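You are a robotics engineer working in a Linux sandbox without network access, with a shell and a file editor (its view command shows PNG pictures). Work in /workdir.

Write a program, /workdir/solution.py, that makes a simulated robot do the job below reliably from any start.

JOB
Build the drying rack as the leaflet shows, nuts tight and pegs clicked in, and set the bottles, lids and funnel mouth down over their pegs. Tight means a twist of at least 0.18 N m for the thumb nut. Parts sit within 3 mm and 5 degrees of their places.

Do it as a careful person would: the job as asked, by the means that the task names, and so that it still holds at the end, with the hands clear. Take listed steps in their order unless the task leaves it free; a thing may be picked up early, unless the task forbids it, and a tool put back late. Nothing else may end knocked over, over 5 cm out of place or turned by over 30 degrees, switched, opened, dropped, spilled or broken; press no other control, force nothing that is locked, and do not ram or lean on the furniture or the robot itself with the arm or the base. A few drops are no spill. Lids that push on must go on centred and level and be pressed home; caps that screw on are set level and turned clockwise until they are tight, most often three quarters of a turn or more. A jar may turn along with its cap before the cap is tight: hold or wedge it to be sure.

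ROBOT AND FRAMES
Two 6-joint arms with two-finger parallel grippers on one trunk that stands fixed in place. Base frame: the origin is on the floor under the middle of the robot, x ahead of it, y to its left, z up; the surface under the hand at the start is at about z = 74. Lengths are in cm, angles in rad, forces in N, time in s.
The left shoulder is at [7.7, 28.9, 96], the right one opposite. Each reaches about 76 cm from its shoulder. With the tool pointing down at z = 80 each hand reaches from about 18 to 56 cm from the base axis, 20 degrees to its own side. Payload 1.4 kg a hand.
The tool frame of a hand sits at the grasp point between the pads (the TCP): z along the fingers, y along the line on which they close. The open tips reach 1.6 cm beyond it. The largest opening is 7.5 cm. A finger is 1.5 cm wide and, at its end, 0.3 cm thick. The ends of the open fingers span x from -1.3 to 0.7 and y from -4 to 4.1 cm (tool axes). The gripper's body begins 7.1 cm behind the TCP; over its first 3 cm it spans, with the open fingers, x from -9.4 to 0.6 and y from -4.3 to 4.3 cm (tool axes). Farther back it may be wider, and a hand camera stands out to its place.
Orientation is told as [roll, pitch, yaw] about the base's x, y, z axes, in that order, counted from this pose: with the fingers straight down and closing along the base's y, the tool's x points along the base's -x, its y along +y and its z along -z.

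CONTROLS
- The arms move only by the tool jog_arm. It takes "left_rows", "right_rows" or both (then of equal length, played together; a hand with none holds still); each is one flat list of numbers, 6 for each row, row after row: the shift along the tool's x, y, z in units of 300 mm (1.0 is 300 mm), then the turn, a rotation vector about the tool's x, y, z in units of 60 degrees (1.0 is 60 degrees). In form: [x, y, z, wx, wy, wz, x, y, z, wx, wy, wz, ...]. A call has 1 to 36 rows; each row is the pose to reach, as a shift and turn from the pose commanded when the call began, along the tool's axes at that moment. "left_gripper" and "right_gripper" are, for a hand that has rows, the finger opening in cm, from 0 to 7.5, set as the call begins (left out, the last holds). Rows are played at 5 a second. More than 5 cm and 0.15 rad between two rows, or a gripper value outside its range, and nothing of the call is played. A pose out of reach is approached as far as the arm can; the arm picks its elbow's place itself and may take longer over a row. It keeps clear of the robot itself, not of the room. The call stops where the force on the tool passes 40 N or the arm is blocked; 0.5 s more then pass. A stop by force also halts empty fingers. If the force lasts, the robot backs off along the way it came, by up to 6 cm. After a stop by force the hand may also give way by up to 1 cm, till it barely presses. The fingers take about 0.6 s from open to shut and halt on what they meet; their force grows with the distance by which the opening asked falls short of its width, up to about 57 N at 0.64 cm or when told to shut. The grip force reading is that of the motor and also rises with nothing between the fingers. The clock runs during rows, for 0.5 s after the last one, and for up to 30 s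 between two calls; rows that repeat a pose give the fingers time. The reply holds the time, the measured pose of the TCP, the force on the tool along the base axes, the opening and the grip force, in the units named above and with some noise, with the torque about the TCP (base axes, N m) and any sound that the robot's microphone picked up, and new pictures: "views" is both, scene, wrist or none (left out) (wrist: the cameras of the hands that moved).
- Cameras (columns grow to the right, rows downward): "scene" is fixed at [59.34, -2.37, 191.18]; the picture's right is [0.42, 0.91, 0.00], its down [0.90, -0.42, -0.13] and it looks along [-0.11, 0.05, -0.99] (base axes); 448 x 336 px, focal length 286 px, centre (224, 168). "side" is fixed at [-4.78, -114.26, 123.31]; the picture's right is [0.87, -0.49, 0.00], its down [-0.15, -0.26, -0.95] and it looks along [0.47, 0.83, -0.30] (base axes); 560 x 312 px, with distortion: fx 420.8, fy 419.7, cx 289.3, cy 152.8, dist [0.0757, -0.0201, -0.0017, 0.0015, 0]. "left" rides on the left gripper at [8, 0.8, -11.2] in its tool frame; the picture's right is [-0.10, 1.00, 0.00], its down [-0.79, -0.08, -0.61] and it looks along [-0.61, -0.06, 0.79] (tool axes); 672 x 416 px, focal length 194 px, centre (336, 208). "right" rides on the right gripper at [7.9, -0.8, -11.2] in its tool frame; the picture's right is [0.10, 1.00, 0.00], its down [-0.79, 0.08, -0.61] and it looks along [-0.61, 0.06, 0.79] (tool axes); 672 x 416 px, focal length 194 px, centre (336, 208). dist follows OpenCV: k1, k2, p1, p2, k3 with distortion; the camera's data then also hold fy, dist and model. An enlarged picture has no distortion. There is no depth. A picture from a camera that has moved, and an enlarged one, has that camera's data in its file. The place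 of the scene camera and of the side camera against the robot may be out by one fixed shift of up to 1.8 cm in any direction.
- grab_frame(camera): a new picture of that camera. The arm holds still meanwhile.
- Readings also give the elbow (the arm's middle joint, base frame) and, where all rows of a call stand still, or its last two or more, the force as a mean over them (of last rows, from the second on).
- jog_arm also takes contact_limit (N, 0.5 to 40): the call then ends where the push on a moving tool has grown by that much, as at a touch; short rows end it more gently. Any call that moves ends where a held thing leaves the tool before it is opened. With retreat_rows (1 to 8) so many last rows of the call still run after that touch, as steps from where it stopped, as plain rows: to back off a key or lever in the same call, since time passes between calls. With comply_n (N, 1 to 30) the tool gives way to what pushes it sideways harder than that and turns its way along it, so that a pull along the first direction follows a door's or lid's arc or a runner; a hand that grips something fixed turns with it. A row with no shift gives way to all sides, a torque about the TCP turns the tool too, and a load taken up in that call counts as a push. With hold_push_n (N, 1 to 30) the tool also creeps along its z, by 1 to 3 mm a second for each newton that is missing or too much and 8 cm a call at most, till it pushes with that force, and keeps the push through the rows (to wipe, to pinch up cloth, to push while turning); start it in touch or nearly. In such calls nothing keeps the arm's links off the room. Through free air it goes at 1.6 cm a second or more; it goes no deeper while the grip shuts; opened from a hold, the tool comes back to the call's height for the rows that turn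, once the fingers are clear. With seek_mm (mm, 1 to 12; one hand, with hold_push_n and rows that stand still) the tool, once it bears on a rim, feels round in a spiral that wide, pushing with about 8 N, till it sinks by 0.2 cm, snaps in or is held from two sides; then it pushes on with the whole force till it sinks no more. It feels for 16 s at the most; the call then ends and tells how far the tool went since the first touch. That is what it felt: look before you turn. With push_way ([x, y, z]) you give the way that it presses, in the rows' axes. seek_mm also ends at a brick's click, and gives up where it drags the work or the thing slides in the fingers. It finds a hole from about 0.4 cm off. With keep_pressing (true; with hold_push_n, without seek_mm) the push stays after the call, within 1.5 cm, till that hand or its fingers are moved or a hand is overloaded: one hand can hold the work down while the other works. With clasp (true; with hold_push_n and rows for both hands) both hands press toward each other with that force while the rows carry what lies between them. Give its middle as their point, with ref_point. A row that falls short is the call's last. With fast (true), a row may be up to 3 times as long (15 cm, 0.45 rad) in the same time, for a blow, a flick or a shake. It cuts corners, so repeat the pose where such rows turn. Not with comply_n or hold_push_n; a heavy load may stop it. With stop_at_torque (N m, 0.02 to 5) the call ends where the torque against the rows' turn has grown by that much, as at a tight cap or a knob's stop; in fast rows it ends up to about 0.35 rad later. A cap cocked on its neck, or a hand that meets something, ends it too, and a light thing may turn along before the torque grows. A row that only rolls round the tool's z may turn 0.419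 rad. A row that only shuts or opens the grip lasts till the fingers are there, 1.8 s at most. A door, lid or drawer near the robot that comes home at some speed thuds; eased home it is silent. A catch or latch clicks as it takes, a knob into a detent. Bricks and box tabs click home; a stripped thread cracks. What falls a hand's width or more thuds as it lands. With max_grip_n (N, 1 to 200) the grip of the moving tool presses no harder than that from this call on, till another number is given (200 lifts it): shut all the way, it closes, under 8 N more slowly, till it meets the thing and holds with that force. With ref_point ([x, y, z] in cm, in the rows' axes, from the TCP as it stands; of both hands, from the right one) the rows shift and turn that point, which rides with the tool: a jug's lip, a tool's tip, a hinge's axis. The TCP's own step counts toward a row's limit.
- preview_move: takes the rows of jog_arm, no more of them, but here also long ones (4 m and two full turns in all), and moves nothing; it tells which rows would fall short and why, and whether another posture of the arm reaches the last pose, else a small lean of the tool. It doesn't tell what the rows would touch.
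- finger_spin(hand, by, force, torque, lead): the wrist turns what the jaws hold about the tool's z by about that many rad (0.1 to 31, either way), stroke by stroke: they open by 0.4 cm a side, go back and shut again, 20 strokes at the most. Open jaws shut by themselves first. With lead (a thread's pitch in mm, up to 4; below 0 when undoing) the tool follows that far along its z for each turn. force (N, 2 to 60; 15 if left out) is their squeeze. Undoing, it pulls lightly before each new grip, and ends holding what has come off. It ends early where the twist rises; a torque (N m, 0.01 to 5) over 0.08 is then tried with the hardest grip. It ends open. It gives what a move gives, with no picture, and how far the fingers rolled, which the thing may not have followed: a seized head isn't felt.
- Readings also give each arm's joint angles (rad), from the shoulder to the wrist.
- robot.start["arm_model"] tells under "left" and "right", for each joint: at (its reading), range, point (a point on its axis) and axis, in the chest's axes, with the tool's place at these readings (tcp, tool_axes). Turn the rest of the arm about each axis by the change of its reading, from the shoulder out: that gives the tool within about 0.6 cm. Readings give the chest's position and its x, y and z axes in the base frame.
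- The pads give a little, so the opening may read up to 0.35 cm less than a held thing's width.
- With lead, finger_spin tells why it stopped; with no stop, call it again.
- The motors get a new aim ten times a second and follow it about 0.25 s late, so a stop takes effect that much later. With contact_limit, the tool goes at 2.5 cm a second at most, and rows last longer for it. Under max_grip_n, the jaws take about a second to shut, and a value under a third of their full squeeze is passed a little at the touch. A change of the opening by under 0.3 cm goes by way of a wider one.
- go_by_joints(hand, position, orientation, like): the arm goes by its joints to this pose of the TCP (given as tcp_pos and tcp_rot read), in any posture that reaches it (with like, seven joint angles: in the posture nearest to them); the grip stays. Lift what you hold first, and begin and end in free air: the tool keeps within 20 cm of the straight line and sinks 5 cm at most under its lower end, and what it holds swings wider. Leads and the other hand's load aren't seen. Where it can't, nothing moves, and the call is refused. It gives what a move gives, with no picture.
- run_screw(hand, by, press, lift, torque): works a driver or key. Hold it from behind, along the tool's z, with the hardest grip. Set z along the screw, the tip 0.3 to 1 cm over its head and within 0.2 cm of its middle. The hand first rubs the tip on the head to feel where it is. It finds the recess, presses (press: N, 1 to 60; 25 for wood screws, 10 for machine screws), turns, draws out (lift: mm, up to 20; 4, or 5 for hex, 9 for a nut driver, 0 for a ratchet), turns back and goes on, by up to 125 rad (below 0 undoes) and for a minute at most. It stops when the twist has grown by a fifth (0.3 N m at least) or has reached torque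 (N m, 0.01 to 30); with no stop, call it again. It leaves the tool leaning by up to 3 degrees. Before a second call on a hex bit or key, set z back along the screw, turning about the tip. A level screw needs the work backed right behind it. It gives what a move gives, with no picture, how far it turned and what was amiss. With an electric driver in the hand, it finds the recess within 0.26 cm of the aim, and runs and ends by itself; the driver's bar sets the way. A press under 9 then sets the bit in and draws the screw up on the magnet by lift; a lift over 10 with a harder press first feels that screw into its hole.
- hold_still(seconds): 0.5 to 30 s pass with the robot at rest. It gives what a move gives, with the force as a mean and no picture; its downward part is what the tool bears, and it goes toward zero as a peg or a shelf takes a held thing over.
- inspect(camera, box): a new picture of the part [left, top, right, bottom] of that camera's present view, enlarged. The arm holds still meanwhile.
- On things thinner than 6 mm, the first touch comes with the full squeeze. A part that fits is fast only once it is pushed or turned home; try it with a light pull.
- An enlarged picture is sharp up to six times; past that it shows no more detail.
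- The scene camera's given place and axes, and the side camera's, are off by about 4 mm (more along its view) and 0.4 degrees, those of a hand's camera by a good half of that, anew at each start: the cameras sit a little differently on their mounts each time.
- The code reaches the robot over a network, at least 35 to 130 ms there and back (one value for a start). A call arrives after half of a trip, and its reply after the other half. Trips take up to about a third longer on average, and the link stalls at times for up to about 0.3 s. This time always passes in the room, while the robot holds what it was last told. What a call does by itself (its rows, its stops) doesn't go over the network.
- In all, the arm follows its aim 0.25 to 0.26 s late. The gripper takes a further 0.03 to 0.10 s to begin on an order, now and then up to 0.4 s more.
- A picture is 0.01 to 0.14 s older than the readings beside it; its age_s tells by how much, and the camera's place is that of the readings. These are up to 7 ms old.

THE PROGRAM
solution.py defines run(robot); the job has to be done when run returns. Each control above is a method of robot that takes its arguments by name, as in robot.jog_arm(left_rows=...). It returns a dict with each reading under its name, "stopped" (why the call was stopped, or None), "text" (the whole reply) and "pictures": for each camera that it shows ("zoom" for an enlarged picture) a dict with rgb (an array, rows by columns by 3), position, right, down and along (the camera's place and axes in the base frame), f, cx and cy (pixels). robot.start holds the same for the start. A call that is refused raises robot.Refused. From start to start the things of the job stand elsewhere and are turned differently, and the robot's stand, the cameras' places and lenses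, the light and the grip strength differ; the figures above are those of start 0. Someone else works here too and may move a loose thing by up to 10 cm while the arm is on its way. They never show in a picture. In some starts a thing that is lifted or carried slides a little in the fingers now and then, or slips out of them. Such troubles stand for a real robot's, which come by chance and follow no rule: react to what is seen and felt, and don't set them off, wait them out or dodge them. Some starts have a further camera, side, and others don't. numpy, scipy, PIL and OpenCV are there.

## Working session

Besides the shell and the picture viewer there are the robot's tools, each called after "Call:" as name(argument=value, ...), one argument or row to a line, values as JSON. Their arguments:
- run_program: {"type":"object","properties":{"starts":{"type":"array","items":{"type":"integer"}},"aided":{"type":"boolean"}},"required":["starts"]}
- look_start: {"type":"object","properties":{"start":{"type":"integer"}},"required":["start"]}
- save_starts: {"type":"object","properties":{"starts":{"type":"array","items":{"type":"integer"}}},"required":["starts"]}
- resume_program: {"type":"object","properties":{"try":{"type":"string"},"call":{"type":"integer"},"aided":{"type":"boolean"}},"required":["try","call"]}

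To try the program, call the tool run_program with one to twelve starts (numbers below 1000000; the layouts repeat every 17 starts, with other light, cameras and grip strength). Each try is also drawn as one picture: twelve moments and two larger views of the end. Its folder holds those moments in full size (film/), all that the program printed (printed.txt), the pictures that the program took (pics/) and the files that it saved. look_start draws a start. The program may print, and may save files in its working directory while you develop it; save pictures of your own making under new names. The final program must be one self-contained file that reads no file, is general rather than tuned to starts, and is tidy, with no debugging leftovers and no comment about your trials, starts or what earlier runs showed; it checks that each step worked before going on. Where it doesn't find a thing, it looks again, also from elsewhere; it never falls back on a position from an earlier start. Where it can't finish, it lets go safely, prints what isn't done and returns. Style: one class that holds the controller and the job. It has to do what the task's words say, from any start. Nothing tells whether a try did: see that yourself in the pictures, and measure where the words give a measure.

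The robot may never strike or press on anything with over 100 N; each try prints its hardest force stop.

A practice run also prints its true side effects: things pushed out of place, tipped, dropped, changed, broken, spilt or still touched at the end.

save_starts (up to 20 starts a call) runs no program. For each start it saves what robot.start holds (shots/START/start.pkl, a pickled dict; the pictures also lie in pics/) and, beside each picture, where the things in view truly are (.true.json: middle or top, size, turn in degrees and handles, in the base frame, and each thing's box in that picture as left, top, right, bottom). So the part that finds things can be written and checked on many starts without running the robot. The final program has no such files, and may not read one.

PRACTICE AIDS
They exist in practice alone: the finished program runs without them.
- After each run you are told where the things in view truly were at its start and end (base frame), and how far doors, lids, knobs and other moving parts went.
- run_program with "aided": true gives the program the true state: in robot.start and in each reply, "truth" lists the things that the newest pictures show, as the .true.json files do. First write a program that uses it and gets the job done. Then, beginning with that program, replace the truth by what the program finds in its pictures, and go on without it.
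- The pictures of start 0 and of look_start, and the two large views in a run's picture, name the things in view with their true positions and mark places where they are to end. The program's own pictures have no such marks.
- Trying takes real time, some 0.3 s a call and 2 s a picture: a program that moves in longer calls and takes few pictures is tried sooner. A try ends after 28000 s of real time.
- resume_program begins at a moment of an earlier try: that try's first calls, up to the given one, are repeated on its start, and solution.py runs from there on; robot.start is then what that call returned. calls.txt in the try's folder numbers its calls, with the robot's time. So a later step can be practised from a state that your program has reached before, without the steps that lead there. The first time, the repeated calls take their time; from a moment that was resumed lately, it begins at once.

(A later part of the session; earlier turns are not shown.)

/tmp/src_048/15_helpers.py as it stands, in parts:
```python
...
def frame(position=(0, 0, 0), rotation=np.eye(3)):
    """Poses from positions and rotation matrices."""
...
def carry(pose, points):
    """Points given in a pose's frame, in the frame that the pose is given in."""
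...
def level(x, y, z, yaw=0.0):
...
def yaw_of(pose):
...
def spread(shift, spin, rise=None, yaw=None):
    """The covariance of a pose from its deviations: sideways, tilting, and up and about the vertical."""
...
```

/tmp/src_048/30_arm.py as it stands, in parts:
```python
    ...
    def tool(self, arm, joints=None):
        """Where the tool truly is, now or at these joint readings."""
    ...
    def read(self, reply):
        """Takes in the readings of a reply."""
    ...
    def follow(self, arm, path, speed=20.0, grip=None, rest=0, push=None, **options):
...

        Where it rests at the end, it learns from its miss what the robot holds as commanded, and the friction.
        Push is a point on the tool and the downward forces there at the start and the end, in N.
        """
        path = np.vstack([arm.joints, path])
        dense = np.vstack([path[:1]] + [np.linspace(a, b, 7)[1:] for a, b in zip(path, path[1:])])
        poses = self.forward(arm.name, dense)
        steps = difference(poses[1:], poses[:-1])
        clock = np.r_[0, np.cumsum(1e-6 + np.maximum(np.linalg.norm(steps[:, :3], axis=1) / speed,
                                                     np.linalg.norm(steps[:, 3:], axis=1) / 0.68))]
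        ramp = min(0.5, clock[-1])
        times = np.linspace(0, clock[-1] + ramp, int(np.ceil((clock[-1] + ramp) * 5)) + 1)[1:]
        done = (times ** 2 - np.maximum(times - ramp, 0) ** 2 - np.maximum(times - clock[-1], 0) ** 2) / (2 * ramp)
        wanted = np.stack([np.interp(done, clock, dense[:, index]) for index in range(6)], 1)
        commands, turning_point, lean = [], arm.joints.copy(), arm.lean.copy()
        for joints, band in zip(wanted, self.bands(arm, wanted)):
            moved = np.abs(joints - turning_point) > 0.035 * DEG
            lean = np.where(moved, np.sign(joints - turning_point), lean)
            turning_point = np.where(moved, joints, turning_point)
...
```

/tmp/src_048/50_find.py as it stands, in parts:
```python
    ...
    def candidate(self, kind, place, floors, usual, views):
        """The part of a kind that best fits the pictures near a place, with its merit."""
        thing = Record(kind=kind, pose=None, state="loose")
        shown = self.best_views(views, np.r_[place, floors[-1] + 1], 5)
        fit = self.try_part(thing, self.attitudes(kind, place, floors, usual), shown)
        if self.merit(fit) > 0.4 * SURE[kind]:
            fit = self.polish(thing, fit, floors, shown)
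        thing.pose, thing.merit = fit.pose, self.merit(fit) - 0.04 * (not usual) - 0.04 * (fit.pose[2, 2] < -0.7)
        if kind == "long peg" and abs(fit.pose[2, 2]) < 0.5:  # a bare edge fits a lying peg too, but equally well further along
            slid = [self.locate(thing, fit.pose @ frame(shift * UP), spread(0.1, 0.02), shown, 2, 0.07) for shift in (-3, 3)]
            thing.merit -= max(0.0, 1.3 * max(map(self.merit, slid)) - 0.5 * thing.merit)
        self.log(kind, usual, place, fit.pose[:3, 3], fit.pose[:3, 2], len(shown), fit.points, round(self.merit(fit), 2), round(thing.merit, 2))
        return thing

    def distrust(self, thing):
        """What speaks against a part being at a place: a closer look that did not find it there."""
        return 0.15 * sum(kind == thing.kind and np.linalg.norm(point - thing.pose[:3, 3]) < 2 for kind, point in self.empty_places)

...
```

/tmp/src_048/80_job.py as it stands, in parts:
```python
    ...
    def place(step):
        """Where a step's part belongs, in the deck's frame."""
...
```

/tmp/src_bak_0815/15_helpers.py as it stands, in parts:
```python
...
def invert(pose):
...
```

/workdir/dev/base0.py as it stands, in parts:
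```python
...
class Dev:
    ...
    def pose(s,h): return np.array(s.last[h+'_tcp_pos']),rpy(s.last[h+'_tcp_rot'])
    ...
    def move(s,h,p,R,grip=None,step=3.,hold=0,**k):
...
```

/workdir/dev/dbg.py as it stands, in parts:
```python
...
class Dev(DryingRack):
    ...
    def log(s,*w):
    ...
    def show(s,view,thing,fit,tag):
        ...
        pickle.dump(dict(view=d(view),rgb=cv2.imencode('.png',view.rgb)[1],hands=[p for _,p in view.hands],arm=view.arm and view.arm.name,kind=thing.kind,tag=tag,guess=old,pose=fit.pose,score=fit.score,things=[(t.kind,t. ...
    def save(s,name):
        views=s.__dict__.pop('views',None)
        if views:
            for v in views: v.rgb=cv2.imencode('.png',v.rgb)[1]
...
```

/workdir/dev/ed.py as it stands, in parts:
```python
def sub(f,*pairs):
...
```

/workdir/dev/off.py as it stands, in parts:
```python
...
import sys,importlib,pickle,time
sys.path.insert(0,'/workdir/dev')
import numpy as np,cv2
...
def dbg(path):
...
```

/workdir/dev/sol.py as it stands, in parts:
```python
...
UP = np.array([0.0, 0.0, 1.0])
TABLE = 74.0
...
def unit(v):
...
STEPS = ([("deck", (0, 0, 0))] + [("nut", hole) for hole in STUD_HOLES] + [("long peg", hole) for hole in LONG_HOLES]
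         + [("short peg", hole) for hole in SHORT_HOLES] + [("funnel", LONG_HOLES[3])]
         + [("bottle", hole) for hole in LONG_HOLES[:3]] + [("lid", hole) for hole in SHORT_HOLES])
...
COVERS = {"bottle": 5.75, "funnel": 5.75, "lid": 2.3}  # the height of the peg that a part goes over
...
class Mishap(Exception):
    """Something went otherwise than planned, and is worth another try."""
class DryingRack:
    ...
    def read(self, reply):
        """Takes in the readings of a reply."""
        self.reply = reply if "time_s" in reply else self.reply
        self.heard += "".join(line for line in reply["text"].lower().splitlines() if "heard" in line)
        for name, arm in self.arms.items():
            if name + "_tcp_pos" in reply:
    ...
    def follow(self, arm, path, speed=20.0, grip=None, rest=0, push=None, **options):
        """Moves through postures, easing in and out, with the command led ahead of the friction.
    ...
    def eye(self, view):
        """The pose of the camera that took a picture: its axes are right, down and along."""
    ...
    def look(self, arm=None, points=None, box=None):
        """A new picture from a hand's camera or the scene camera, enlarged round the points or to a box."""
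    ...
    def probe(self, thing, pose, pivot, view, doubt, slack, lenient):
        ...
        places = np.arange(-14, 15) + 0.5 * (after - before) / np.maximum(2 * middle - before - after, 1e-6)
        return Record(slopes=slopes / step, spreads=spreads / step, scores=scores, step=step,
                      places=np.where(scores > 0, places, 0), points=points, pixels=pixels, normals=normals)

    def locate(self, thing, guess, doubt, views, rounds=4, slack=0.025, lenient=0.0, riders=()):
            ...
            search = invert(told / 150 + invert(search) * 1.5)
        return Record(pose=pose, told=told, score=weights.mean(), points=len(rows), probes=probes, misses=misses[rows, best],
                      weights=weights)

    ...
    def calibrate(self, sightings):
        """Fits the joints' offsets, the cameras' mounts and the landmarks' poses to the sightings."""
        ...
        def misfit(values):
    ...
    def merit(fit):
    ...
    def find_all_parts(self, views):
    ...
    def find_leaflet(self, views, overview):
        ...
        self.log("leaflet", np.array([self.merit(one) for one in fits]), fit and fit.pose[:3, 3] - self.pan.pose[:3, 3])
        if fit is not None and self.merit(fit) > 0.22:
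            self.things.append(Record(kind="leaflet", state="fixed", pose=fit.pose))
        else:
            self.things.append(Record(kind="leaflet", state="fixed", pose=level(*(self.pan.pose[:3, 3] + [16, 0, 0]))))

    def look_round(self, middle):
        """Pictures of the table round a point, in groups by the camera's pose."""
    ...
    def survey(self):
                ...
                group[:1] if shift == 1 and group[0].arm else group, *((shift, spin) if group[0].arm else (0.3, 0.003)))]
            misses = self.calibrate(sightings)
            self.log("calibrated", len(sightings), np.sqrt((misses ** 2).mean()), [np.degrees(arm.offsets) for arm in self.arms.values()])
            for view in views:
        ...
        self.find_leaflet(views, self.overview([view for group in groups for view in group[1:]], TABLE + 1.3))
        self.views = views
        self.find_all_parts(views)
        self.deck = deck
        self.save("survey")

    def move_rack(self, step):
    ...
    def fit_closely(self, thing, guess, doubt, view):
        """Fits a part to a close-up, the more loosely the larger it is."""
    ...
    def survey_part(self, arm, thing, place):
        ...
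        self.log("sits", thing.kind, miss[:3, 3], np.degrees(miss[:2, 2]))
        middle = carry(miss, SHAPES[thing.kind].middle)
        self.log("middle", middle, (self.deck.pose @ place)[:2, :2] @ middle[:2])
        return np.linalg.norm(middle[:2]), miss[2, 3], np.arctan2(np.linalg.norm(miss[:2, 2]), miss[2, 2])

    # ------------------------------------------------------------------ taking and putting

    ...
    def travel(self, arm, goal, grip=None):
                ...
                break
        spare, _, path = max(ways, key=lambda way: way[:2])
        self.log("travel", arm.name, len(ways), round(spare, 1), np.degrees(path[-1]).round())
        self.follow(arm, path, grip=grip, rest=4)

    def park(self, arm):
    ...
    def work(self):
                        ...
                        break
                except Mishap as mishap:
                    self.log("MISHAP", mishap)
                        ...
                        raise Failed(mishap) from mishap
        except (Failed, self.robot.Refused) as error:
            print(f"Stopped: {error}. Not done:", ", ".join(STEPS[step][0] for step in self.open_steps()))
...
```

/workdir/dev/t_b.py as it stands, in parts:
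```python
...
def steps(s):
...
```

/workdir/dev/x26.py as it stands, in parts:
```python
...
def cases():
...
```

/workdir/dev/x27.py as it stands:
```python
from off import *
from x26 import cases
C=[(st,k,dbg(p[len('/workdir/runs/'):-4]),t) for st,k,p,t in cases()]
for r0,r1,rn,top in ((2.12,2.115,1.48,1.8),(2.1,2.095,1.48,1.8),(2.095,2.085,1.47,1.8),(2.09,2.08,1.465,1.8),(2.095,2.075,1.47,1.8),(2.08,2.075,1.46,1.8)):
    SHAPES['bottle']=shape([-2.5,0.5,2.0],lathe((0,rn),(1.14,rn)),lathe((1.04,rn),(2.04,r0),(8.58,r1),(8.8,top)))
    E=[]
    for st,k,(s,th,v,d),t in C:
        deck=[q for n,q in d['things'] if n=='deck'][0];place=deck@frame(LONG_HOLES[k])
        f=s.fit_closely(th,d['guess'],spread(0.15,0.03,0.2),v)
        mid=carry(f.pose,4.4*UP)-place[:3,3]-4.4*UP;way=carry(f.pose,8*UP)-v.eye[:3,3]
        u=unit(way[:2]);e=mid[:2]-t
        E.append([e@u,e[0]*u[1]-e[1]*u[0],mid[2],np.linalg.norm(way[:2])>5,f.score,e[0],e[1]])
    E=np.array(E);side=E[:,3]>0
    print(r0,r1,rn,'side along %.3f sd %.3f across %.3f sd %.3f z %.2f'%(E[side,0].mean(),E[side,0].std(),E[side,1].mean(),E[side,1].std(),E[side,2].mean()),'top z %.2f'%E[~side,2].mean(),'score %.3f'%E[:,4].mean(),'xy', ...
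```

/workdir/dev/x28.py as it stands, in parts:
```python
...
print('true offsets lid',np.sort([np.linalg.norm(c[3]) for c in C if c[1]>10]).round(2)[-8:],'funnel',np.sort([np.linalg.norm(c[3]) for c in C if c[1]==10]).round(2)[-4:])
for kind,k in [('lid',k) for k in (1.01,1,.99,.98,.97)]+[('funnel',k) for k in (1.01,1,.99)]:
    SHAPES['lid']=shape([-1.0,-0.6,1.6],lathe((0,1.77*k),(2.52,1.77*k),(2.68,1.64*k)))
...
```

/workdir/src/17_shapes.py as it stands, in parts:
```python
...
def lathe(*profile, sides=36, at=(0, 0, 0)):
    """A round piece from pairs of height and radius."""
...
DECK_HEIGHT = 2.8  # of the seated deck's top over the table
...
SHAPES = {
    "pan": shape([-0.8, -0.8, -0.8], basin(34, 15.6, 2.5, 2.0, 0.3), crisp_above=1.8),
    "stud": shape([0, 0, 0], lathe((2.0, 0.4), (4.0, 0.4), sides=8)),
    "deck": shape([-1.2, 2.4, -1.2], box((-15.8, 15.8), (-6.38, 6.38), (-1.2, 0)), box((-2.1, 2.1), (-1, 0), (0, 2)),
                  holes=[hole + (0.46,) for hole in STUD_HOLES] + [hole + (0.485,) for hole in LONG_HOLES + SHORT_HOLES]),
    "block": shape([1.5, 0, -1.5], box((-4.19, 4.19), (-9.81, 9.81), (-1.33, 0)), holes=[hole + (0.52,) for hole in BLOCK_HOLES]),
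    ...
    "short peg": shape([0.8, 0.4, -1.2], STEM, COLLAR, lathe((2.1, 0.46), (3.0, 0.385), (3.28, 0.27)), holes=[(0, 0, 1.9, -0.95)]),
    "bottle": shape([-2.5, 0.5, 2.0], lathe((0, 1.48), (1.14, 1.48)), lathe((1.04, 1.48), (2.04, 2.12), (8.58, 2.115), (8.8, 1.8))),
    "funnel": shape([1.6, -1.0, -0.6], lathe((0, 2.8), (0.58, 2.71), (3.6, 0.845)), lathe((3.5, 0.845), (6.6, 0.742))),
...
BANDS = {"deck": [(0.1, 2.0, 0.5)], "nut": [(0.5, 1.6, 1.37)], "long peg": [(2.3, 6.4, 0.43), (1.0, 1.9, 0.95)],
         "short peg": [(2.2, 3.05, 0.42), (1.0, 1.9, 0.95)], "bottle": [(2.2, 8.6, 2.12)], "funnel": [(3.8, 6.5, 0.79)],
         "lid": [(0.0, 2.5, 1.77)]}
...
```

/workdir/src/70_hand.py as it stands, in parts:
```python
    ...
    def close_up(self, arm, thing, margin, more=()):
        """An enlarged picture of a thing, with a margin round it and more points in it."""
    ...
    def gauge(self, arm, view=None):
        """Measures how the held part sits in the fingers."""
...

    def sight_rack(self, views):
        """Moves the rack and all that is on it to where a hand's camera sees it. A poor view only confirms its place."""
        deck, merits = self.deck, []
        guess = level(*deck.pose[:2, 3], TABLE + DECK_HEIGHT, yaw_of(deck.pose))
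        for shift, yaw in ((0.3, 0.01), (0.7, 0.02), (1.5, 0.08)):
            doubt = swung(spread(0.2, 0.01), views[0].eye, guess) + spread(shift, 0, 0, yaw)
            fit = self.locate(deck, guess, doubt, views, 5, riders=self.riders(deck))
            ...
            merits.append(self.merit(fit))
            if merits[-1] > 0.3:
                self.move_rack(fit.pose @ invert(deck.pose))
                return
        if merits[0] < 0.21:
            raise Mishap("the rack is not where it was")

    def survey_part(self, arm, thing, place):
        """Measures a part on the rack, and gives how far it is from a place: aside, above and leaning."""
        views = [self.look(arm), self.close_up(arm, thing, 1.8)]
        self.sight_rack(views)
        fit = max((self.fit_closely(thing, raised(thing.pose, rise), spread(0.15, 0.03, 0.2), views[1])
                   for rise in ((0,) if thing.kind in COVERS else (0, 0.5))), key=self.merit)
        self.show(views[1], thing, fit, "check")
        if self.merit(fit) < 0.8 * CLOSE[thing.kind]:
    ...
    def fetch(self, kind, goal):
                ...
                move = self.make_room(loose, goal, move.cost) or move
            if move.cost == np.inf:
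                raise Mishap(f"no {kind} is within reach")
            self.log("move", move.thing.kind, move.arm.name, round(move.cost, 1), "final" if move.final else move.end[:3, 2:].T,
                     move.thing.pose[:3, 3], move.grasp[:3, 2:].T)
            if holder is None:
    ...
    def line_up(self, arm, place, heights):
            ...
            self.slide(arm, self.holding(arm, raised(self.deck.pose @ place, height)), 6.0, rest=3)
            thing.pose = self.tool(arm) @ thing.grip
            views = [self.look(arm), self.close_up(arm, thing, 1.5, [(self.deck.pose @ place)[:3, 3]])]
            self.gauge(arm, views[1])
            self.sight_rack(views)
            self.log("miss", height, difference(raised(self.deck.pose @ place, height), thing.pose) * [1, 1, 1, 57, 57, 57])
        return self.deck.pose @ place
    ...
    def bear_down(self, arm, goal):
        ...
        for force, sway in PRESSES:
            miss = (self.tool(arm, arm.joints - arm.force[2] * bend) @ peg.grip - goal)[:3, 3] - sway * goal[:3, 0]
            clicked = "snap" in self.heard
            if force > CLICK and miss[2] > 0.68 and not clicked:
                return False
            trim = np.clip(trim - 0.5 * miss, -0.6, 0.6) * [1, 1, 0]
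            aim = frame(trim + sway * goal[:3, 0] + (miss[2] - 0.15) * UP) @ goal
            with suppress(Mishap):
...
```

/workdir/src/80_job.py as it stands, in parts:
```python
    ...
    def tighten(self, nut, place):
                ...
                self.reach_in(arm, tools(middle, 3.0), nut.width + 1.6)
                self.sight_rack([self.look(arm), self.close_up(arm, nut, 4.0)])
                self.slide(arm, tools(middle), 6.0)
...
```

```bash
cd /workdir; cat > /tmp/e2.py <<'EOF'
import sys; sys.path.insert(0,'/workdir/dev')
from ed import sub
sub('src/17_shapes.py','lathe((0, 1.48), (1.14, 1.48)), lathe((1.04, 1.48), (2.04, 2.12), (8.58, 2.115), (8.8, 1.8))','lathe((0, 1.475), (1.14, 1.475)), lathe((1.04, 1.475), (2.04, 2.1), (8.58, 2.09), (8.8, 1.8))',
 '"bottle": [(2.2, 8.6, 2.12)]','"bottle": [(2.2, 8.6, 2.1)]')
sub('src/30_arm.py','''        clock = np.r_[0, np.cumsum(1e-6 + np.maximum(np.linalg.norm(steps[:, :3], axis=1) / speed,
                                                     np.linalg.norm(steps[:, 3:], axis=1) / 0.68))]
''','''        lengths = np.maximum(np.linalg.norm(steps[:, :3], axis=1), 26 * np.abs(np.diff(dense[:, :3], axis=0)).max(1))
        clock = np.r_[0, np.cumsum(1e-6 + np.maximum(lengths / speed, np.linalg.norm(steps[:, 3:], axis=1) / 0.68))]
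''')
sub('src/70_hand.py','''    def sight_rack(self, views):
        """Moves the rack and all that is on it to where a hand's camera sees it. A poor view only confirms its place."""
        deck, merits = self.deck, []
        guess = level(*deck.pose[:2, 3], TABLE + DECK_HEIGHT, yaw_of(deck.pose))
        for shift, yaw in ((0.3, 0.01), (0.7, 0.02), (1.5, 0.08)):
            doubt''','''    def sight_rack(self, arm, thing, margin, more=()):
        """Moves the rack and all that is on it to where a hand's camera sees it. Gives the close-up of a thing that it took.

        A large shift counts only once the arm has come to rest, and a poor view only confirms the rack's place.
        """
        deck, merits = self.deck, []
        guess = level(*deck.pose[:2, 3], TABLE + DECK_HEIGHT, yaw_of(deck.pose))
        for shift, yaw in ((0.3, 0.01), (0.4, 0.01), (0.7, 0.02), (1.5, 0.08)):
            if merits:
                self.read(self.robot.hold_still(seconds=1.0))
            views = [self.look(arm), self.close_up(arm, thing, margin, more)]
            doubt''',
'''            if merits[-1] > 0.3:
                self.move_rack(fit.pose @ invert(deck.pose))
                return
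        if merits[0] < 0.21:
            raise Mishap("the rack is not where it was")
''','''            if merits[-1] > 0.3 and (len(merits) > 1 or np.linalg.norm((fit.pose - deck.pose)[:3, 3]) < 0.5):
                self.move_rack(fit.pose @ invert(deck.pose))
                return views[1]
        if merits[1] < 0.21:
            raise Mishap("the rack is not where it was")
        return views[1]
''','''        views = [self.look(arm), self.close_up(arm, thing, 1.8)]
        self.sight_rack(views)
''','''        view = self.sight_rack(arm, thing, 1.8)
''','''spread(0.15, 0.03, 0.2), views[1])''','''spread(0.15, 0.03, 0.2), view)''','self.show(views[1], thing, fit, "check")','self.show(view, thing, fit, "check")',
'''            thing.pose = self.tool(arm) @ thing.grip
            views = [self.look(arm), self.close_up(arm, thing, 1.5, [(self.deck.pose @ place)[:3, 3]])]
            self.gauge(arm, views[1])
            self.sight_rack(views)
''','''            thing.pose = self.tool(arm) @ thing.grip
            self.gauge(arm, self.sight_rack(arm, thing, 1.5, [(self.deck.pose @ place)[:3, 3]]))
''',
'''            miss = (self.tool(arm, arm.joints - arm.force[2] * bend) @ peg.grip - goal)[:3, 3] - sway * goal[:3, 0]
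            clicked = "snap" in self.heard
''','''            clicked = "snap" in self.heard
            aside = goal[:3, 0] * (0 if clicked else sway)
            miss = (self.tool(arm, arm.joints - arm.force[2] * bend) @ peg.grip - goal)[:3, 3] - aside
''','frame(trim + sway * goal[:3, 0] + (miss','frame(trim + aside + (miss',
'''            if move.cost == np.inf:
                raise Mishap(f"no {kind} is within reach")
''','''            if move.cost == np.inf:
                self.empty_places += [(kind, thing.pose[:3, 3]) for thing in loose]
                raise Mishap(f"no {kind} is within reach")
''')
sub('src/80_job.py','self.sight_rack([self.look(arm), self.close_up(arm, nut, 4.0)])','self.sight_rack(arm, nut, 4.0)')
sub('src/50_find.py','''        if kind == "long peg" and abs(fit.pose[2, 2]) < 0.5:''','''        thing.merit -= 0.2 * max(0.0, TABLE - 0.6 - carry(fit.pose, SHAPES[kind].corners)[:, 2].min())
        if kind == "long peg" and abs(fit.pose[2, 2]) < 0.5:''','''a closer look that did not find it there."""''','''a hand that did not find it there, or could not get at it."""''')
EOF
python3 /tmp/e2.py; dev/build.sh; grep -n "sight_rack" src/*; cat src/15_helpers.py; sed -n 1,59p src/17_shapes.py; cat src/45_calib.py; sed -n 1,54p src/50_find.py; python3 -c "import pyflakes" ; python3 --version
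```

```text
src/70_hand.py:73:    def sight_rack(self, arm, thing, margin, more=()):
src/70_hand.py:97:        view = self.sight_rack(arm, thing, 1.8)
src/70_hand.py:271:            self.gauge(arm, self.sight_rack(arm, thing, 1.5, [(self.deck.pose @ place)[:3, 3]]))
src/80_job.py:105:                self.sight_rack(arm, nut, 4.0)

def unit(v):
    return v / np.sqrt((v * v).sum(-1, keepdims=True) + 1e-24)


def turn(vector):
    """The rotation matrices of rotation vectors."""
    return Rotation.from_rotvec(vector).as_matrix()


def frame(position=(0, 0, 0), rotation=np.eye(3)):
    """Poses from positions and rotation matrices."""
    position, rotation = np.asarray(position, float), np.asarray(rotation, float)
    pose = np.zeros(np.broadcast_shapes(position.shape[:-1], rotation.shape[:-2]) + (4, 4))
    pose[..., :3, :3], pose[..., :3, 3], pose[..., 3, 3] = rotation, position, 1
    return pose


def carry(pose, points):
    """Points given in a pose's frame, in the frame that the pose is given in."""
    points = np.asarray(points, float)
    moved = np.atleast_2d(points) @ np.swapaxes(pose[..., :3, :3], -1, -2) + pose[..., None, :3, 3]
    return moved[..., 0, :] if points.ndim == 1 else moved


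def raised(pose, height):
    return frame(height * UP) @ pose


def nudged(pose, step):
    """A pose shifted by step[:3] and turned about its own origin by step[3:], in base axes."""
    step = np.asarray(step, float)
    return frame(pose[..., :3, 3] + step[..., :3], turn(step[..., 3:]) @ pose[..., :3, :3])


def difference(goal, pose):
    """The step that nudges pose into goal."""
    spin = Rotation.from_matrix(goal[..., :3, :3] @ np.swapaxes(pose[..., :3, :3], -1, -2))
    return np.concatenate([goal[..., :3, 3] - pose[..., :3, 3], spin.as_rotvec()], -1)


def along(position, axis):
    """A pose whose z is the given axis."""
    axis = unit(np.asarray(axis, float))
    side = unit(np.cross([0, 1, 0] if abs(axis[2]) > 0.9 else UP, axis))
    return frame(position, np.stack([side, np.cross(axis, side), axis], 1))


def level(x, y, z, yaw=0.0):
    return frame([x, y, z], turn(yaw * UP))


def yaw_of(pose):
    return np.arctan2(pose[1, 0], pose[0, 0])


def spread(shift, spin, rise=None, yaw=None):
    """The covariance of a pose from its deviations: sideways, tilting, and up and about the vertical."""
    return np.diag(np.square([shift, shift, shift if rise is None else rise, spin, spin, spin if yaw is None else yaw]))


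def swung(doubt, pivot, pose):
    """The covariance of a pose that rides on a pivot with this covariance."""
    lever = np.eye(6)
    lever[:3, 3:] = np.cross(np.eye(3), pose[:3, 3] - pivot[:3, 3]).T
    return lever @ doubt @ lever.T


def disc(radius):
    """A round patch of the grid's cells."""
    return cv2.getStructuringElement(cv2.MORPH_ELLIPSE, (2 * round(radius / CELL) + 1,) * 2)


def peaks(values, apart, count, least):
    """The indices of the highest local maxima of a map."""
    tops = np.argwhere((values >= cv2.dilate(values, np.ones((2 * apart + 1,) * 2, np.uint8))) & (values > least))
    return tops[np.argsort(-values[tuple(tops.T)])[:count]]


def solid(corners):
    """A convex piece of a shape: its corners, its planes, and its edges with the two planes of each."""
    corners = np.asarray(corners, float)
    hull = ConvexHull(corners)
    planes, names = np.unique(hull.equations.round(6), axis=0, return_inverse=True)
    names = names.ravel()
    faces, places = np.nonzero(names[:, None] < names[hull.neighbors])
    ends = hull.simplices[faces[:, None], (places[:, None] + [1, 2]) % 3]
    middle = (corners.min(0) + corners.max(0)) / 2
    return Record(corners=corners, planes=planes, edges=corners[ends], middle=middle,
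                  sides=np.c_[names[faces], names[hull.neighbors[faces, places]]],
                  radius=np.linalg.norm(corners - middle, axis=1).max())


def circle(count):
    angles = (np.arange(count) + 0.5) * 2 * np.pi / count
    return np.c_[np.cos(angles), np.sin(angles), np.zeros(count)]


def lathe(*profile, sides=36, at=(0, 0, 0)):
    """A round piece from pairs of height and radius."""
    return solid(np.vstack([circle(sides) * radius + height * UP + at for height, radius in profile]))


def box(xs, ys, zs):
    return solid(list(itertools.product(xs, ys, zs)))


def basin(length, width, corner, height, flare):
    centres = np.sign(circle(32)) * [length / 2 - corner, width / 2 - corner, 0]
    return solid(np.vstack([centres + circle(32) * corner + height * UP, centres + circle(32) * (corner - flare)]))


def skin(piece, spacing):
    """Points spread over a piece's surface."""
    low, high = piece.corners.min(0), piece.corners.max(0)
    axes = [np.linspace(a, b, 2 + int((b - a) / spacing)) for a, b in zip(low, high)]
    points = np.array(list(itertools.product(*axes)))
    depths = (points @ piece.planes[:, :3].T + piece.planes[:, 3]).max(1)
    return np.vstack([points[(depths > -0.6) & (depths < 0.3)], piece.corners[::1 + len(piece.corners) // 30]])


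def shape(tint, *pieces, holes=(), crisp_above=-np.inf):
    """Tint weighs the logarithms of red, green and blue so that the thing outscores what is around it."""
    corners = np.vstack([piece.corners for piece in pieces])
    middle = (corners.min(0) + corners.max(0)) / 2
    return Record(tint=np.array(tint, float), pieces=pieces, holes=np.reshape(holes, (-1, 4)), corners=corners,
                  crisp_above=crisp_above, length=corners[:, 2].max(), radius=np.linalg.norm(corners[:, :2], axis=1).max(),
                  middle=middle, bound=np.linalg.norm(corners - middle, axis=1).max())


# The deck's frame lies in its top face, with x along it and y toward the row of four holes.
# The pan's frame has the same axes as the seated deck, and lies on the table.
STUD_HOLES = [(x, 0.0, 0.0) for x in (14.2, -14.2)]
LONG_HOLES = [(x, 3.1, 0.0) for x in (-9.3, -3.1, 3.1, 9.3)]
SHORT_HOLES = [(x, -3.8, 0.0) for x in (-7.0, 0.0, 7.0)]
TAB = np.array([0, -0.5, 0])
BLOCK_HOLES = [(-2.6, y, 0.0) for y in (7.5, 2.5, -2.5)] + [(2.6, y, 0.0) for y in (7.5, 2.5, -2.5, -7.5)]
LANDMARK_HEIGHTS = {"pan": TABLE, "deck": TABLE + 1.8, "block": TABLE + 1.95}
    # ------------------------------------------------------------------ landmarks and calibration

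    def top_view(self, view, height):
        """A picture laid flat on the grid at this height, and where it shows anything."""
        lens = np.array([[view.focal, 0, view.centre[0] - 0.5], [0, view.focal, view.centre[1] - 0.5], [0, 0, 1]])
        cells = np.c_[[0, CELL, 0], [CELL, 0, 0], np.r_[GRID[0, 0], height] - view.eye[:3, 3]]
        colours = cv2.warpPerspective(cv2.GaussianBlur(view.rgb, (0, 0), 0.7), lens @ view.eye[:3, :3].T @ cells,
                                      GRID.shape[1::-1], None, cv2.INTER_LINEAR | cv2.WARP_INVERSE_MAP, cv2.BORDER_REPLICATE)
        coarse = GRID[2::4, 2::4]
        points = np.dstack([coarse, np.full(coarse.shape[:2], height + 1)]).reshape(-1, 3)
        shown = (~self.covered(view, points) & (self.project(view, points)[1] < (60 if view.arm else 200)))
        shown = cv2.erode(shown.reshape(coarse.shape[:2]).astype(np.uint8), np.ones((2, 2), np.uint8))
        return colours.astype(np.float32), np.kron(shown, np.ones((4, 4), np.float32))

    def landmark_fits(self, kind, views, height):
        """Fits of the pan, the deck or the block, wherever it seems to be in the pictures of one camera pose."""
        form, thing = SHAPES[kind], Record(kind=kind, pose=None)
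        colours, shown = self.top_view(views[0], TABLE + 2)
        tint = cv2.resize(np.log(colours + 12) @ form.tint.astype(np.float32), None, None, 0.5, 0.5, cv2.INTER_AREA)
        reach = np.linalg.norm(GRID[:, :, None] - [[6, 30], [6, -30]], axis=-1)
        shown = (shown * ((reach.max(-1) if kind == "pan" else reach.min(-1)) < 76))[::2, ::2]
        half = form.corners[:, :2].max(0)
        offsets = np.stack(np.meshgrid(*[np.arange(-42, 43) * 2 * CELL] * 2, indexing="ij"), -1)
        yaws, merits = np.arange(-90, 90, 7.5) * DEG, []
        for yaw in yaws:
            beyond = (np.abs(offsets @ turn(yaw * UP)[:2, :2]) - half).max(-1)
            zones = [(beyond < 0) & (beyond > -2.5), (beyond > 0.5) & (beyond < 2.5)]
            inner, outer = (cv2.filter2D(tint, -1, (zone / zone.sum()).astype(np.float32)) for zone in zones)
            merits.append((inner - outer) * shown)
        for row, column in peaks(np.max(merits, 0), 8, 6, 0.1):
            yaw = yaws[np.argmax([merit[row, column] for merit in merits])]
            for flip in (0, np.pi) if len(form.holes) else (0,):
                guess = level(*GRID[2 * row, 2 * column], height, yaw + flip)
                fit = self.locate(thing, guess, spread(0.7, 0.01, 0.2, 0.07), views[:1], 5)
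                yield self.locate(thing, fit.pose, spread(0.3, 0.01, 0.3, 0.01), views)

    def sight_fingertips(self, arm, views):
        """Finds how a hand's camera sits on its mount, from pictures that show the open fingers."""
        things, self.things = self.things, []
        views = [Record(**{**vars(view), "eye": arm.camera, "hands": []}) for view in views]
        fit = self.locate(Record(kind="fingertips"), np.eye(4), swung(spread(0.2, 0.004), arm.camera, np.eye(4)), views, 5, 0.015)
        self.log("fingertips", fit.score, fit.points, difference(fit.pose, np.eye(4)) * [1, 1, 1, 57, 57, 57])
        self.things = things
        if self.merit(fit) > 0.35:
            arm.camera = invert(fit.pose) @ arm.camera

    def sight_landmarks(self, views, shift, spin):
        """Where the landmarks appear from one camera pose, which is in doubt by a shift and a spin."""
        sightings, eye = [], views[0].eye
        for thing in self.things:
            if thing.kind in LANDMARK_HEIGHTS:
                fit = self.locate(thing, thing.pose, swung(spread(shift, spin), eye, thing.pose), views[:1], 6)
                fit = self.locate(thing, fit.pose, swung(spread(0.15, 0.003), eye, thing.pose), views)
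                if fit.points > 50 and fit.score > 0.5:
                    doubt = invert(fit.told / 4 + 1e-4 * np.eye(6))
                    doubt += swung(spread(0.03, 0.12 * DEG if views[0].arm else 0), eye, thing.pose)
                    sightings.append(Record(view=views[0], thing=thing, seen=invert(eye) @ fit.pose,
                                            weight=invert(np.linalg.cholesky(doubt))))
        return sightings

    def calibrate(self, sightings):
        """Fits the joints' offsets, the cameras' mounts and the landmarks' poses to the sightings."""
        marks = [thing for thing in self.things if thing.kind in LANDMARK_HEIGHTS]
        poses, arms = [mark.pose for mark in marks], list(self.arms.values())
        of_arm = np.r_[np.array([0.6, 0.6, 1.3, 2.0, 2.0, 2.3]) * DEG, 1.2, 0.4, 0.5, 0.3 * DEG, 0.35 * DEG, 1e-5,
                       [0.04] * 3, [0.25 * DEG] * 3]
        spreads = np.r_[[0.9] * 3, [0.35 * DEG] * 3, of_arm, of_arm, np.tile([3, 3, 0.02, 0.001, 0.001, 0.1], len(marks))]
        groups = [(arm, [one for one in sightings if one.view.arm is arm]) for arm in [None] + arms]

        def misfit(values):
            blocks = (values * spreads).reshape(-1, 6)
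            self.scene_error = blocks[0]
            for arm, block in zip(arms, (blocks[1:4], blocks[4:7])):
                arm.offsets, arm.base, arm.mount = block
            for mark, pose, step in zip(marks, poses, blocks[7:]):
                mark.pose = nudged(pose, step)
            misses = [values]
            for arm, group in groups:
                if group:
                    eyes = self.eye(Record(arm=arm, joints=np.array([one.view.joints for one in group])) if arm else group[0].view)
                    steps = difference(eyes @ [one.seen for one in group], np.array([one.thing.pose for one in group]))
                    steps = np.einsum("nij,nj->ni", [one.weight for one in group], steps)
                    misses.append((steps / (1 + (steps ** 2).sum(1, keepdims=True) / 30) ** 0.35).ravel())
            return np.concatenate(misses)

        known = np.concatenate([self.scene_error] + [np.r_[arm.offsets, arm.base, arm.mount] for arm in arms]
                               + [np.zeros(6 * len(marks))])
        return misfit(least_squares(misfit, known / spreads, method="lm", xtol=1e-4, ftol=1e-4).x)

    # ------------------------------------------------------------------ finding the loose parts

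    def overview(self, views, height):
        """The mean over pictures, on the grid at a height, of the colours' logarithms and of pale fine detail."""
        logs, detail, count = np.zeros(GRID.shape[:2] + (3,), np.float32), 0.0, 0.0
        for view in views:
            colours, shown = self.top_view(view, height)
            flat = cv2.log(colours + 12)
            red, green, blue = cv2.split(flat)
            pale = (np.maximum(np.abs(red - green), np.abs(blue - green)) < 0.25) & (green > 4.1)
            corners = np.sqrt(np.maximum(cv2.cornerMinEigenVal(green, 7, 3), 0))
            detail = detail + shown * corners / (corners + 0.03) * cv2.blur(pale.astype(np.float32), (5, 5))
            logs, count = logs + flat * shown[..., None], count + shown
        logs = (logs + 0.01 * np.median(logs[count > 0] / count[count > 0, None], axis=0)) / (count[..., None] + 0.01)
        return logs.astype(np.float32), detail / (count + 0.4), count

    def seeds(self, kind, overview):
        """The places that look most like a part of this kind, best first."""
        logs, detail, count = overview
        form = SHAPES[kind]
        if form.tint.any():
            tint = logs @ form.tint.astype(np.float32)
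            reach = int(max(form.radius, form.length / 2) / CELL + 5)
            around = cv2.morphologyEx(cv2.blur(tint, (3, 3)), cv2.MORPH_OPEN, np.ones((2 * reach + 1,) * 2, np.uint8))
            evidence = cv2.GaussianBlur(tint - around, (0, 0), 0.6 * max(form.radius, form.length / 3) / CELL) * (count > 0)
        else:
            evidence = cv2.GaussianBlur(detail, (0, 0), 2.0)
        return [GRID[row, column] for row, column in peaks(evidence, 5, 60, 0.25)]

    def taken(self, point, margin):
        """Whether a point lies in a known thing, or this near to one."""
        return self.clearance(point[None], self.obstacles())[0] < margin

    @staticmethod
    def attitudes(kind, place, floors, usual):
        """The usual or the other ways in which a part may rest with its bulge over a place, with their doubts."""
        form, steady = SHAPES[kind], spread(0.7, 0.012, 0.15, 1e-3)
        lying = [(pose @ frame((form.length / 2 - BULGES[kind]) * UP), spread(0.6, 0.06, 0.3, 0.15))
                 for pose in lying_poses(kind, place, np.mean(floors), 12)]
        upright = [(level(*place, floor), steady) for floor in floors]
        upturned = [(along(np.r_[place, floor + form.length], -UP), steady) for floor in floors if kind in ("nut", "lid", "bottle")]
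        if kind == "bottle":
            return lying[:1] if usual else upright + upturned + lying[1:]
        return upright if usual else lying + upturned

    def best_views(self, views, point, count, thing=None):
        """The pictures that show a point sharpest, one from each camera pose."""
        chosen, points = {}, point + 1.2 * circle(6) + 1.2 * UP
        for view in sorted(views, key=lambda view: np.linalg.norm(view.eye[:3, 3] - point) / view.focal):
            place = view.eye[:3, 3].round().tobytes()
            if place not in chosen and len(chosen) < count and self.covered(view, points, thing).mean() < 0.4:
                chosen[place] = view
        return list(chosen.values())

Python 3.13.15Traceback (most recent call last):
  File "<string>", line 1, in <module>
    import pyflakes
ModuleNotFoundError: No module named 'pyflakes'
```

```bash
cd /workdir; python3 - <<'EOF'
s=open('/workdir/dev/x28.py').read()
s=s[:s.index("for kind,k in")]+'''
from x26 import cases
C+=[(st,11+k,dbg(p[len('/workdir/runs/'):-4]),t) for st,k,p,t in cases()]
for kind in ('lid','bottle','funnel'):
  for sz,sr in ((.2,.03),(.01,.03),(.01,.002),(.003,.001),(None,0)):
    E=[]
    for st,step,(s,th,v,d),t in C:
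        if th.kind!=kind: continue
        deck=[q for n,q in d['things'] if n=='deck'][0];place=deck@frame(STEPS[step][1]);h=SHAPES[kind].length/2
        f=s.fit_closely(th,d['guess'],spread(0.15,0.03,0.2),v)
        if sz is not None and sz<.2:
            m=carry(invert(place)@f.pose,h*UP);g=place@frame([m[0],m[1],0])
            f=s.fit_closely(th,g,spread(0.1,sr,sz),v)
        mid=carry(f.pose,h*UP)-carry(place,h*UP);way=f.pose[:3,3]-v.eye[:3,3]
        if sz is None:
            m=carry(f.pose,h*UP);ray=m-v.eye[:3,3];k=-mid[2]*ray[2]/(ray[2]**2+(0.6*np.linalg.norm(ray))**2);mid=mid+k*ray
        u=unit(way[:2]);e=mid[:2]-t
        E.append([e@u,e[0]*u[1]-e[1]*u[0],mid[2],np.linalg.norm(way[:2])>5,f.score,e[0],e[1]])
    E=np.array(E);side=E[:,3]>0
    print(kind,sz,sr,'along %.3f sd %.3f across %.3f sd %.3f z %.2f sd %.2f'%(E[side,0].mean(),E[side,0].std(),E[side,1].mean(),E[side,1].std(),E[side,2].mean(),E[side,2].std()),'score %.3f'%E[:,4].mean(),'rms',np.sqrt((E[:,5:]**2).sum(1).mean()).round(3),'max',np.sort(np.sqrt((E[:,5:]**2).sum(1)))[-3:])
'''
open('/workdir/dev/x32.py','w').write(s)
EOF
dev/py x32.py
```

```text
true offsets lid [0.14 0.14 0.15 0.17 0.2  0.22 0.22 0.26] funnel [0.13 0.13 0.16 0.2 ]
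lid 0.2 0.03 along -0.007 sd 0.073 across -0.018 sd 0.050 z 0.05 sd 0.05 score 0.793 rms 0.091 max [0.16 0.17 0.2 ]
lid 0.01 0.03 along 0.028 sd 0.047 across -0.017 sd 0.051 z 0.01 sd 0.01 score 0.748 rms 0.077 max [0.13 0.17 0.17]
lid 0.01 0.002 along 0.029 sd 0.049 across -0.018 sd 0.050 z 0.01 sd 0.01 score 0.735 rms 0.078 max [0.13 0.17 0.17]
lid 0.003 0.001 along 0.037 sd 0.046 across -0.017 sd 0.050 z 0.00 sd 0.00 score 0.718 rms 0.08 max [0.13 0.17 0.17]
lid None 0 along 0.020 sd 0.053 across -0.018 sd 0.050 z 0.02 sd 0.02 score 0.793 rms 0.078 max [0.14 0.17 0.17]
bottle 0.2 0.03 along 0.016 sd 0.058 across -0.015 sd 0.063 z 0.00 sd 0.04 score 0.659 rms 0.084 max [0.14 0.14 0.17]
bottle 0.01 0.03 along 0.002 sd 0.060 across -0.015 sd 0.062 z -0.00 sd 0.01 score 0.615 rms 0.083 max [0.14 0.17 0.17]
bottle 0.01 0.002 along 0.004 sd 0.060 across -0.015 sd 0.064 z 0.00 sd 0.00 score 0.599 rms 0.087 max [0.15 0.17 0.18]
bottle 0.003 0.001 along 0.006 sd 0.058 across -0.015 sd 0.064 z 0.00 sd 0.00 score 0.588 rms 0.086 max [0.15 0.16 0.18]
bottle None 0 along 0.016 sd 0.056 across -0.015 sd 0.063 z -0.00 sd 0.02 score 0.659 rms 0.084 max [0.15 0.15 0.16]
funnel 0.2 0.03 along -0.019 sd 0.048 across 0.009 sd 0.039 z -0.03 sd 0.03 score 0.879 rms 0.066 max [0.09 0.1  0.11]
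funnel 0.01 0.03 along -0.044 sd 0.043 across 0.010 sd 0.040 z -0.00 sd 0.00 score 0.867 rms 0.074 max [0.09 0.1  0.12]
funnel 0.01 0.002 along -0.038 sd 0.041 across 0.011 sd 0.039 z -0.00 sd 0.00 score 0.858 rms 0.069 max [0.09 0.09 0.11]
funnel 0.003 0.001 along -0.041 sd 0.040 across 0.011 sd 0.039 z -0.00 sd 0.00 score 0.849 rms 0.07 max [0.09 0.09 0.11]
funnel None 0 along -0.037 sd 0.045 across 0.009 sd 0.039 z -0.01 sd 0.01 score 0.879 rms 0.071 max [0.08 0.1  0.11]
```

```bash
cd /workdir; cat > /tmp/e3.py <<'EOF'
import sys; sys.path.insert(0,'/workdir/dev')
from ed import sub
sub('src/70_hand.py','''        middle = carry(miss, SHAPES[thing.kind].middle)
''','''        middle = carry(miss, SHAPES[thing.kind].middle)
        if thing.kind in COVERS:  # it rests on the deck, so a seeming height is in part an error of range
            ray = unit(middle - (invert(self.deck.pose @ place) @ view.eye)[:3, 3])
            middle -= miss[2, 3] * ray[2] / (ray[2] ** 2 + 0.36) * ray
''','''        spare, _, path = max(ways, key=lambda way: way[:2])
        self.log("travel", arm.name, len(ways), round(spare, 1), np.degrees(path[-1]).round())
        self.follow(arm, path, grip=grip, rest=4)
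''','''        self.log("travel", arm.name, len(ways), round(max(way[0] for way in ways), 1))
        self.follow(arm, max(ways, key=lambda way: way[:2])[2], grip=grip, rest=4)
''')
sub('src/55_survey.py','''            misses = self.calibrate(sightings)
            self.log("calibrated", len(sightings), np.sqrt((misses ** 2).mean()), [''','''            self.calibrate(sightings)
            self.log("calibrated", len(sightings), [''','''        self.views = views
        self.find_all_parts(views)
        self.deck = deck
        self.save("survey")''','''        self.find_all_parts(views)
        self.deck = deck
        self.save("survey", views)''','''        self.views = views
        self.find_all_parts(views)
        self.save(f"stock{self.rounds}")''','''        self.find_all_parts(views)
        self.save(f"stock{self.rounds}", views)''','''        if fit is not None and self.merit(fit) > 0.22:
            self.things.append(Record(kind="leaflet", state="fixed", pose=fit.pose))
        else:
            self.things.append(Record(kind="leaflet", state="fixed", pose=level(*(self.pan.pose[:3, 3] + [16, 0, 0]))))
''','''        if fit is not None and self.merit(fit) > 0.22:
            pose = fit.pose
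        else:  # the hands keep clear of the room right behind the pan
            pose = level(*(self.pan.pose[:3, 3] + [16, 0, 0]))
        self.things.append(Record(kind="leaflet", state="fixed", pose=pose))
''')
sub('src/45_calib.py','        return misfit(least_squares','        misfit(least_squares','''        def misfit(values):
''','''        def misfit(values):
            """Puts these values into force, and gives how badly they explain the sightings."""
''')
sub('src/30_arm.py','''        self.reply = reply if "time_s" in reply else self.reply
''','')
sub('src/40_vision.py','''        return Record(slopes=slopes / step, spreads=spreads / step, scores=scores, step=step,
                      places=np.where(scores > 0, places, 0), points=points, pixels=pixels, normals=normals)
''','''        return Record(slopes=slopes / step, scores=scores, places=np.where(scores > 0, places, 0))
''','''points=len(rows), probes=probes, misses=misses[rows, best],
                      weights=weights)''','''points=len(rows))''')
sub('src/80_job.py','''                except Mishap as mishap:''','''                except (Mishap, self.robot.Refused, np.linalg.LinAlgError) as mishap:''','except (Failed, self.robot.Refused) as error:','except Failed as error:')
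sub('dev/dbg.py','''    def save(s,name):
        views=s.__dict__.pop('views',None)
''','''    def read(s,reply):
        if 'time_s' in reply: s.reply=reply
        return super().read(reply)
    def save(s,name,views=None):
''')
EOF
python3 /tmp/e3.py
cat > dev/strip.py <<'EOF'
import ast,re,sys,collections
src=open('/workdir/dev/sol.py').read();lines=src.splitlines(True);drop=set()
for n in ast.walk(ast.parse(src)):
    if isinstance(n,ast.Expr) and isinstance(n.value,ast.Call) and isinstance(n.value.func,ast.Attribute) and n.value.func.attr in('log','show','save') and getattr(n.value.func.value,'id','')=='self':
        drop|=set(range(n.lineno-1,n.end_lineno))
out=''.join(l for i,l in enumerate(lines) if i not in drop)
open('/workdir/dev/final.py','w').write(out)
tree=ast.parse(out)
for f in ast.walk(tree):
    if isinstance(f,ast.FunctionDef):
        st={n.id for n in ast.walk(f) if isinstance(n,ast.Name) and isinstance(n.ctx,ast.Store)}|{a.arg for a in f.args.args}
        ld={n.id for n in ast.walk(f) if isinstance(n,ast.Name) and isinstance(n.ctx,ast.Load)}
        if st-ld-{'_'}: print('unused in',f.name,st-ld-{'_'})
loads={n.id for n in ast.walk(tree) if isinstance(n,ast.Name) and isinstance(n.ctx,ast.Load)}
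attrs={n.attr for n in ast.walk(tree) if isinstance(n,ast.Attribute) and isinstance(n.ctx,ast.Load)}
for n in tree.body:
    names=[t.id for a in getattr(n,'targets',[]) for t in ast.walk(a) if isinstance(t,ast.Name)]+[n.name]*isinstance(n,(ast.FunctionDef,ast.ClassDef)) if hasattr(n,'name') else [t.id for a in getattr(n,'targets',[]) for t in ast.walk(a) if isinstance(t,ast.Name)]
    if isinstance(n,(ast.Import,ast.ImportFrom)): names=[a.asname or a.name for a in n.names]
    for k in names:
        if k not in loads and k!='run': print('unused global',k)
    if isinstance(n,ast.ClassDef):
        for m in n.body:
            if isinstance(m,ast.FunctionDef) and m.name not in attrs and m.name!='__init__': print('unused method',m.name)
stored={n.attr for n in ast.walk(tree) if isinstance(n,ast.Attribute) and isinstance(n.ctx,ast.Store)}|{k.arg for n in ast.walk(tree) if isinstance(n,ast.Call) and getattr(n.func,'id','')=='Record' for k in n.keywords}
print('unread fields',stored-attrs-{None})
L=out.splitlines();print(len(L),'lines; over 130:',sum(len(l)>130 for l in L),'max',max(map(len,L)))
EOF
cat > dev/build.sh <<'EOF'
#!/bin/bash
# usage: build.sh [tail.py ... | final]  -> /workdir/solution.py ; always writes dev/sol.py (no tail)
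cd /workdir; cat src/[0-9]*.py > dev/sol.py
if [ -n "$1" ]; then if [ "$1" = final ]; then python3 dev/strip.py && cp dev/final.py solution.py; else cat dev/sol.py "$@" > solution.py; fi; fi
python3 -m py_compile dev/sol.py
EOF
dev/build.sh; python3 dev/strip.py; awk 'length>130{print FILENAME":"FNR": "$0}' src/*.py | grep -v "self.log"
```

```text
unused in note_joints {'self'}
unused in seeds {'self'}
unused in grips {'self'}
unused in widest_stroke {'tilts'}
unused method on_plane
unread fields {'places', 'slopes', 'scores'}
1851 lines; over 130: 28 max 153
src/17_shapes.py:92:     "short peg": shape([0.8, 0.4, -1.2], STEM, COLLAR, lathe((2.1, 0.46), (3.0, 0.385), (3.28, 0.27)), holes=[(0, 0, 1.9, -0.95)]),
src/17_shapes.py:93:     "bottle": shape([-2.5, 0.5, 2.0], lathe((0, 1.475), (1.14, 1.475)), lathe((1.04, 1.475), (2.04, 2.1), (8.58, 2.09), (8.8, 1.8))),
src/17_shapes.py:96:     "fingertips": shape([-0.8, -0.8, -0.8], *[solid([(x, side * (3.786 + y), z) for z, thick, back in ((1.6, 0.256, -0.62), (-0.6, 0.655, -2.47))
src/17_shapes.py:97:                                                      for x in (0.52, back) for y in (0, thick)]) for side in (1, -1)], crisp_above=-0.3),
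src/17_shapes.py:115:                      + [[(x, side * (3.75 + thick), z) for z, thick, back in PROFILE[::2] for x in (0.52, back)] for side in (1, -1)])
src/20_init.py:14:         self.arms = {name: Record(name=name, joints=np.zeros(6), offsets=np.zeros(6), base=np.zeros(6), mount=np.zeros(6), play=0.0,
src/20_init.py:15:                                   camera=nudged(np.eye(4), CAMERAS[name]), drag=np.zeros(6), lean=np.zeros(6), held=None, adrift=False) for name in SIDE}
src/40_vision.py:38:                 view = self.keep(self.read(self.robot.inspect(camera=name, box=[int(edge) for edge in box]))["pictures"]["zoom"], arm)
src/40_vision.py:166:         strips = self.sample(view, pixels[:, None, None] + across * normals[:, None, None] + beside * tangents[:, None, None], step)
src/40_vision.py:175:         scores = ((middle > before) & (middle >= after)) * middle ** 2 / (middle ** 2 + faint ** 2 + slant ** 2) * fitting[:, 1:-1]
src/45_calib.py:81:                     eyes = self.eye(Record(arm=arm, joints=np.array([one.view.joints for one in group])) if arm else group[0].view)
src/50_find.py:41:         upturned = [(along(np.r_[place, floor + form.length], -UP), steady) for floor in floors if kind in ("nut", "lid", "bottle")]
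src/50_find.py:78:             poses = [pose @ frame(shift * UP) for pose in (fit.pose, self.flipped(thing.kind, fit.pose)) for shift in (-0.8, 0, 0.8)]
src/50_find.py:98:         return 0.15 * sum(kind == thing.kind and np.linalg.norm(point - thing.pose[:3, 3]) < 2 for kind, point in self.empty_places)
src/50_find.py:116:             if self.missing(kind) and thing.merit > 0.6 * SURE[kind] and not self.taken(carry(thing.pose, BULGES[kind] * UP), 0.0):
src/55_survey.py:17:             tools = frame(place, turn(side * yaw * DEG * UP) @ turn(np.arange(tilt, 50, 5)[:, None] * [0, -DEG, 0]) @ FINGERS_DOWN)
src/55_survey.py:149:         for thing in [thing for thing in self.things if thing.kind in COVERS or (thing.kind in COUNTS and thing.state == "loose")]:
src/60_plan.py:82:             costs[picked] += np.where(near > 0.15, 3 * np.maximum(0.7 - near, 0) + 0.6 * (far < 1.2) + 0.8 * np.maximum(-sight, 0), np.inf)
src/60_plan.py:87:             costs[picked] += np.where((least > 0) & (roots > 0.2), 3 * np.maximum(0.45 - least, 0) + 10 * np.maximum(0.2 - least, 0)
src/60_plan.py:134:             return np.array([self.stances(arm, kind, pose, grasps[chosen], widths[chosen], relief, play)[0].min(1) for arm in arms])
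src/60_plan.py:152:             chosen = np.unique([np.where(tilts == tilt, ranking, np.inf).argmin() for tilt in np.unique(tilts) for ranking in rankings])
src/60_plan.py:153:             costs = np.array([onward[:, chosen]] + [strains(pose, WIDE, chosen) + 0.8 * (pose[2, 2] < 0.9) for pose in places[1:]])
src/60_plan.py:179:             others = [other for other in everything if other.state == "loose" and other.kind in COUNTS and other.kind != thing.kind]
src/60_plan.py:180:             gaps = [self.clearance(corners, [(piece, other.pose) for piece in SHAPES[other.kind].pieces], 9).min() for other in others]
src/70_hand.py:30:                 fit, other = (self.fit_closely(thing, pose, spread(0.2, 0.07), view) for pose in (fit.pose, self.flipped(thing.kind, fit.pose)))
src/70_hand.py:194:         planned, found = self.strain(arm, np.array([move.start, thing.pose]) @ move.grasp, np.full(2, move.width), relief, move.play, 3.5)
src/80_job.py:53:         fits = [self.locate(thing, thing.pose, swung(spread(0.25, 0.006), view.eye, pan.pose), [view], 5) for thing in (deck, pan)]
src/80_job.py:63:         if not any(height < 0.77 for stops in ((3.0, 1.7), (1.9,)) for height in self.taps(arm, self.line_up(arm, place, stops), 1.2, 8)):
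```

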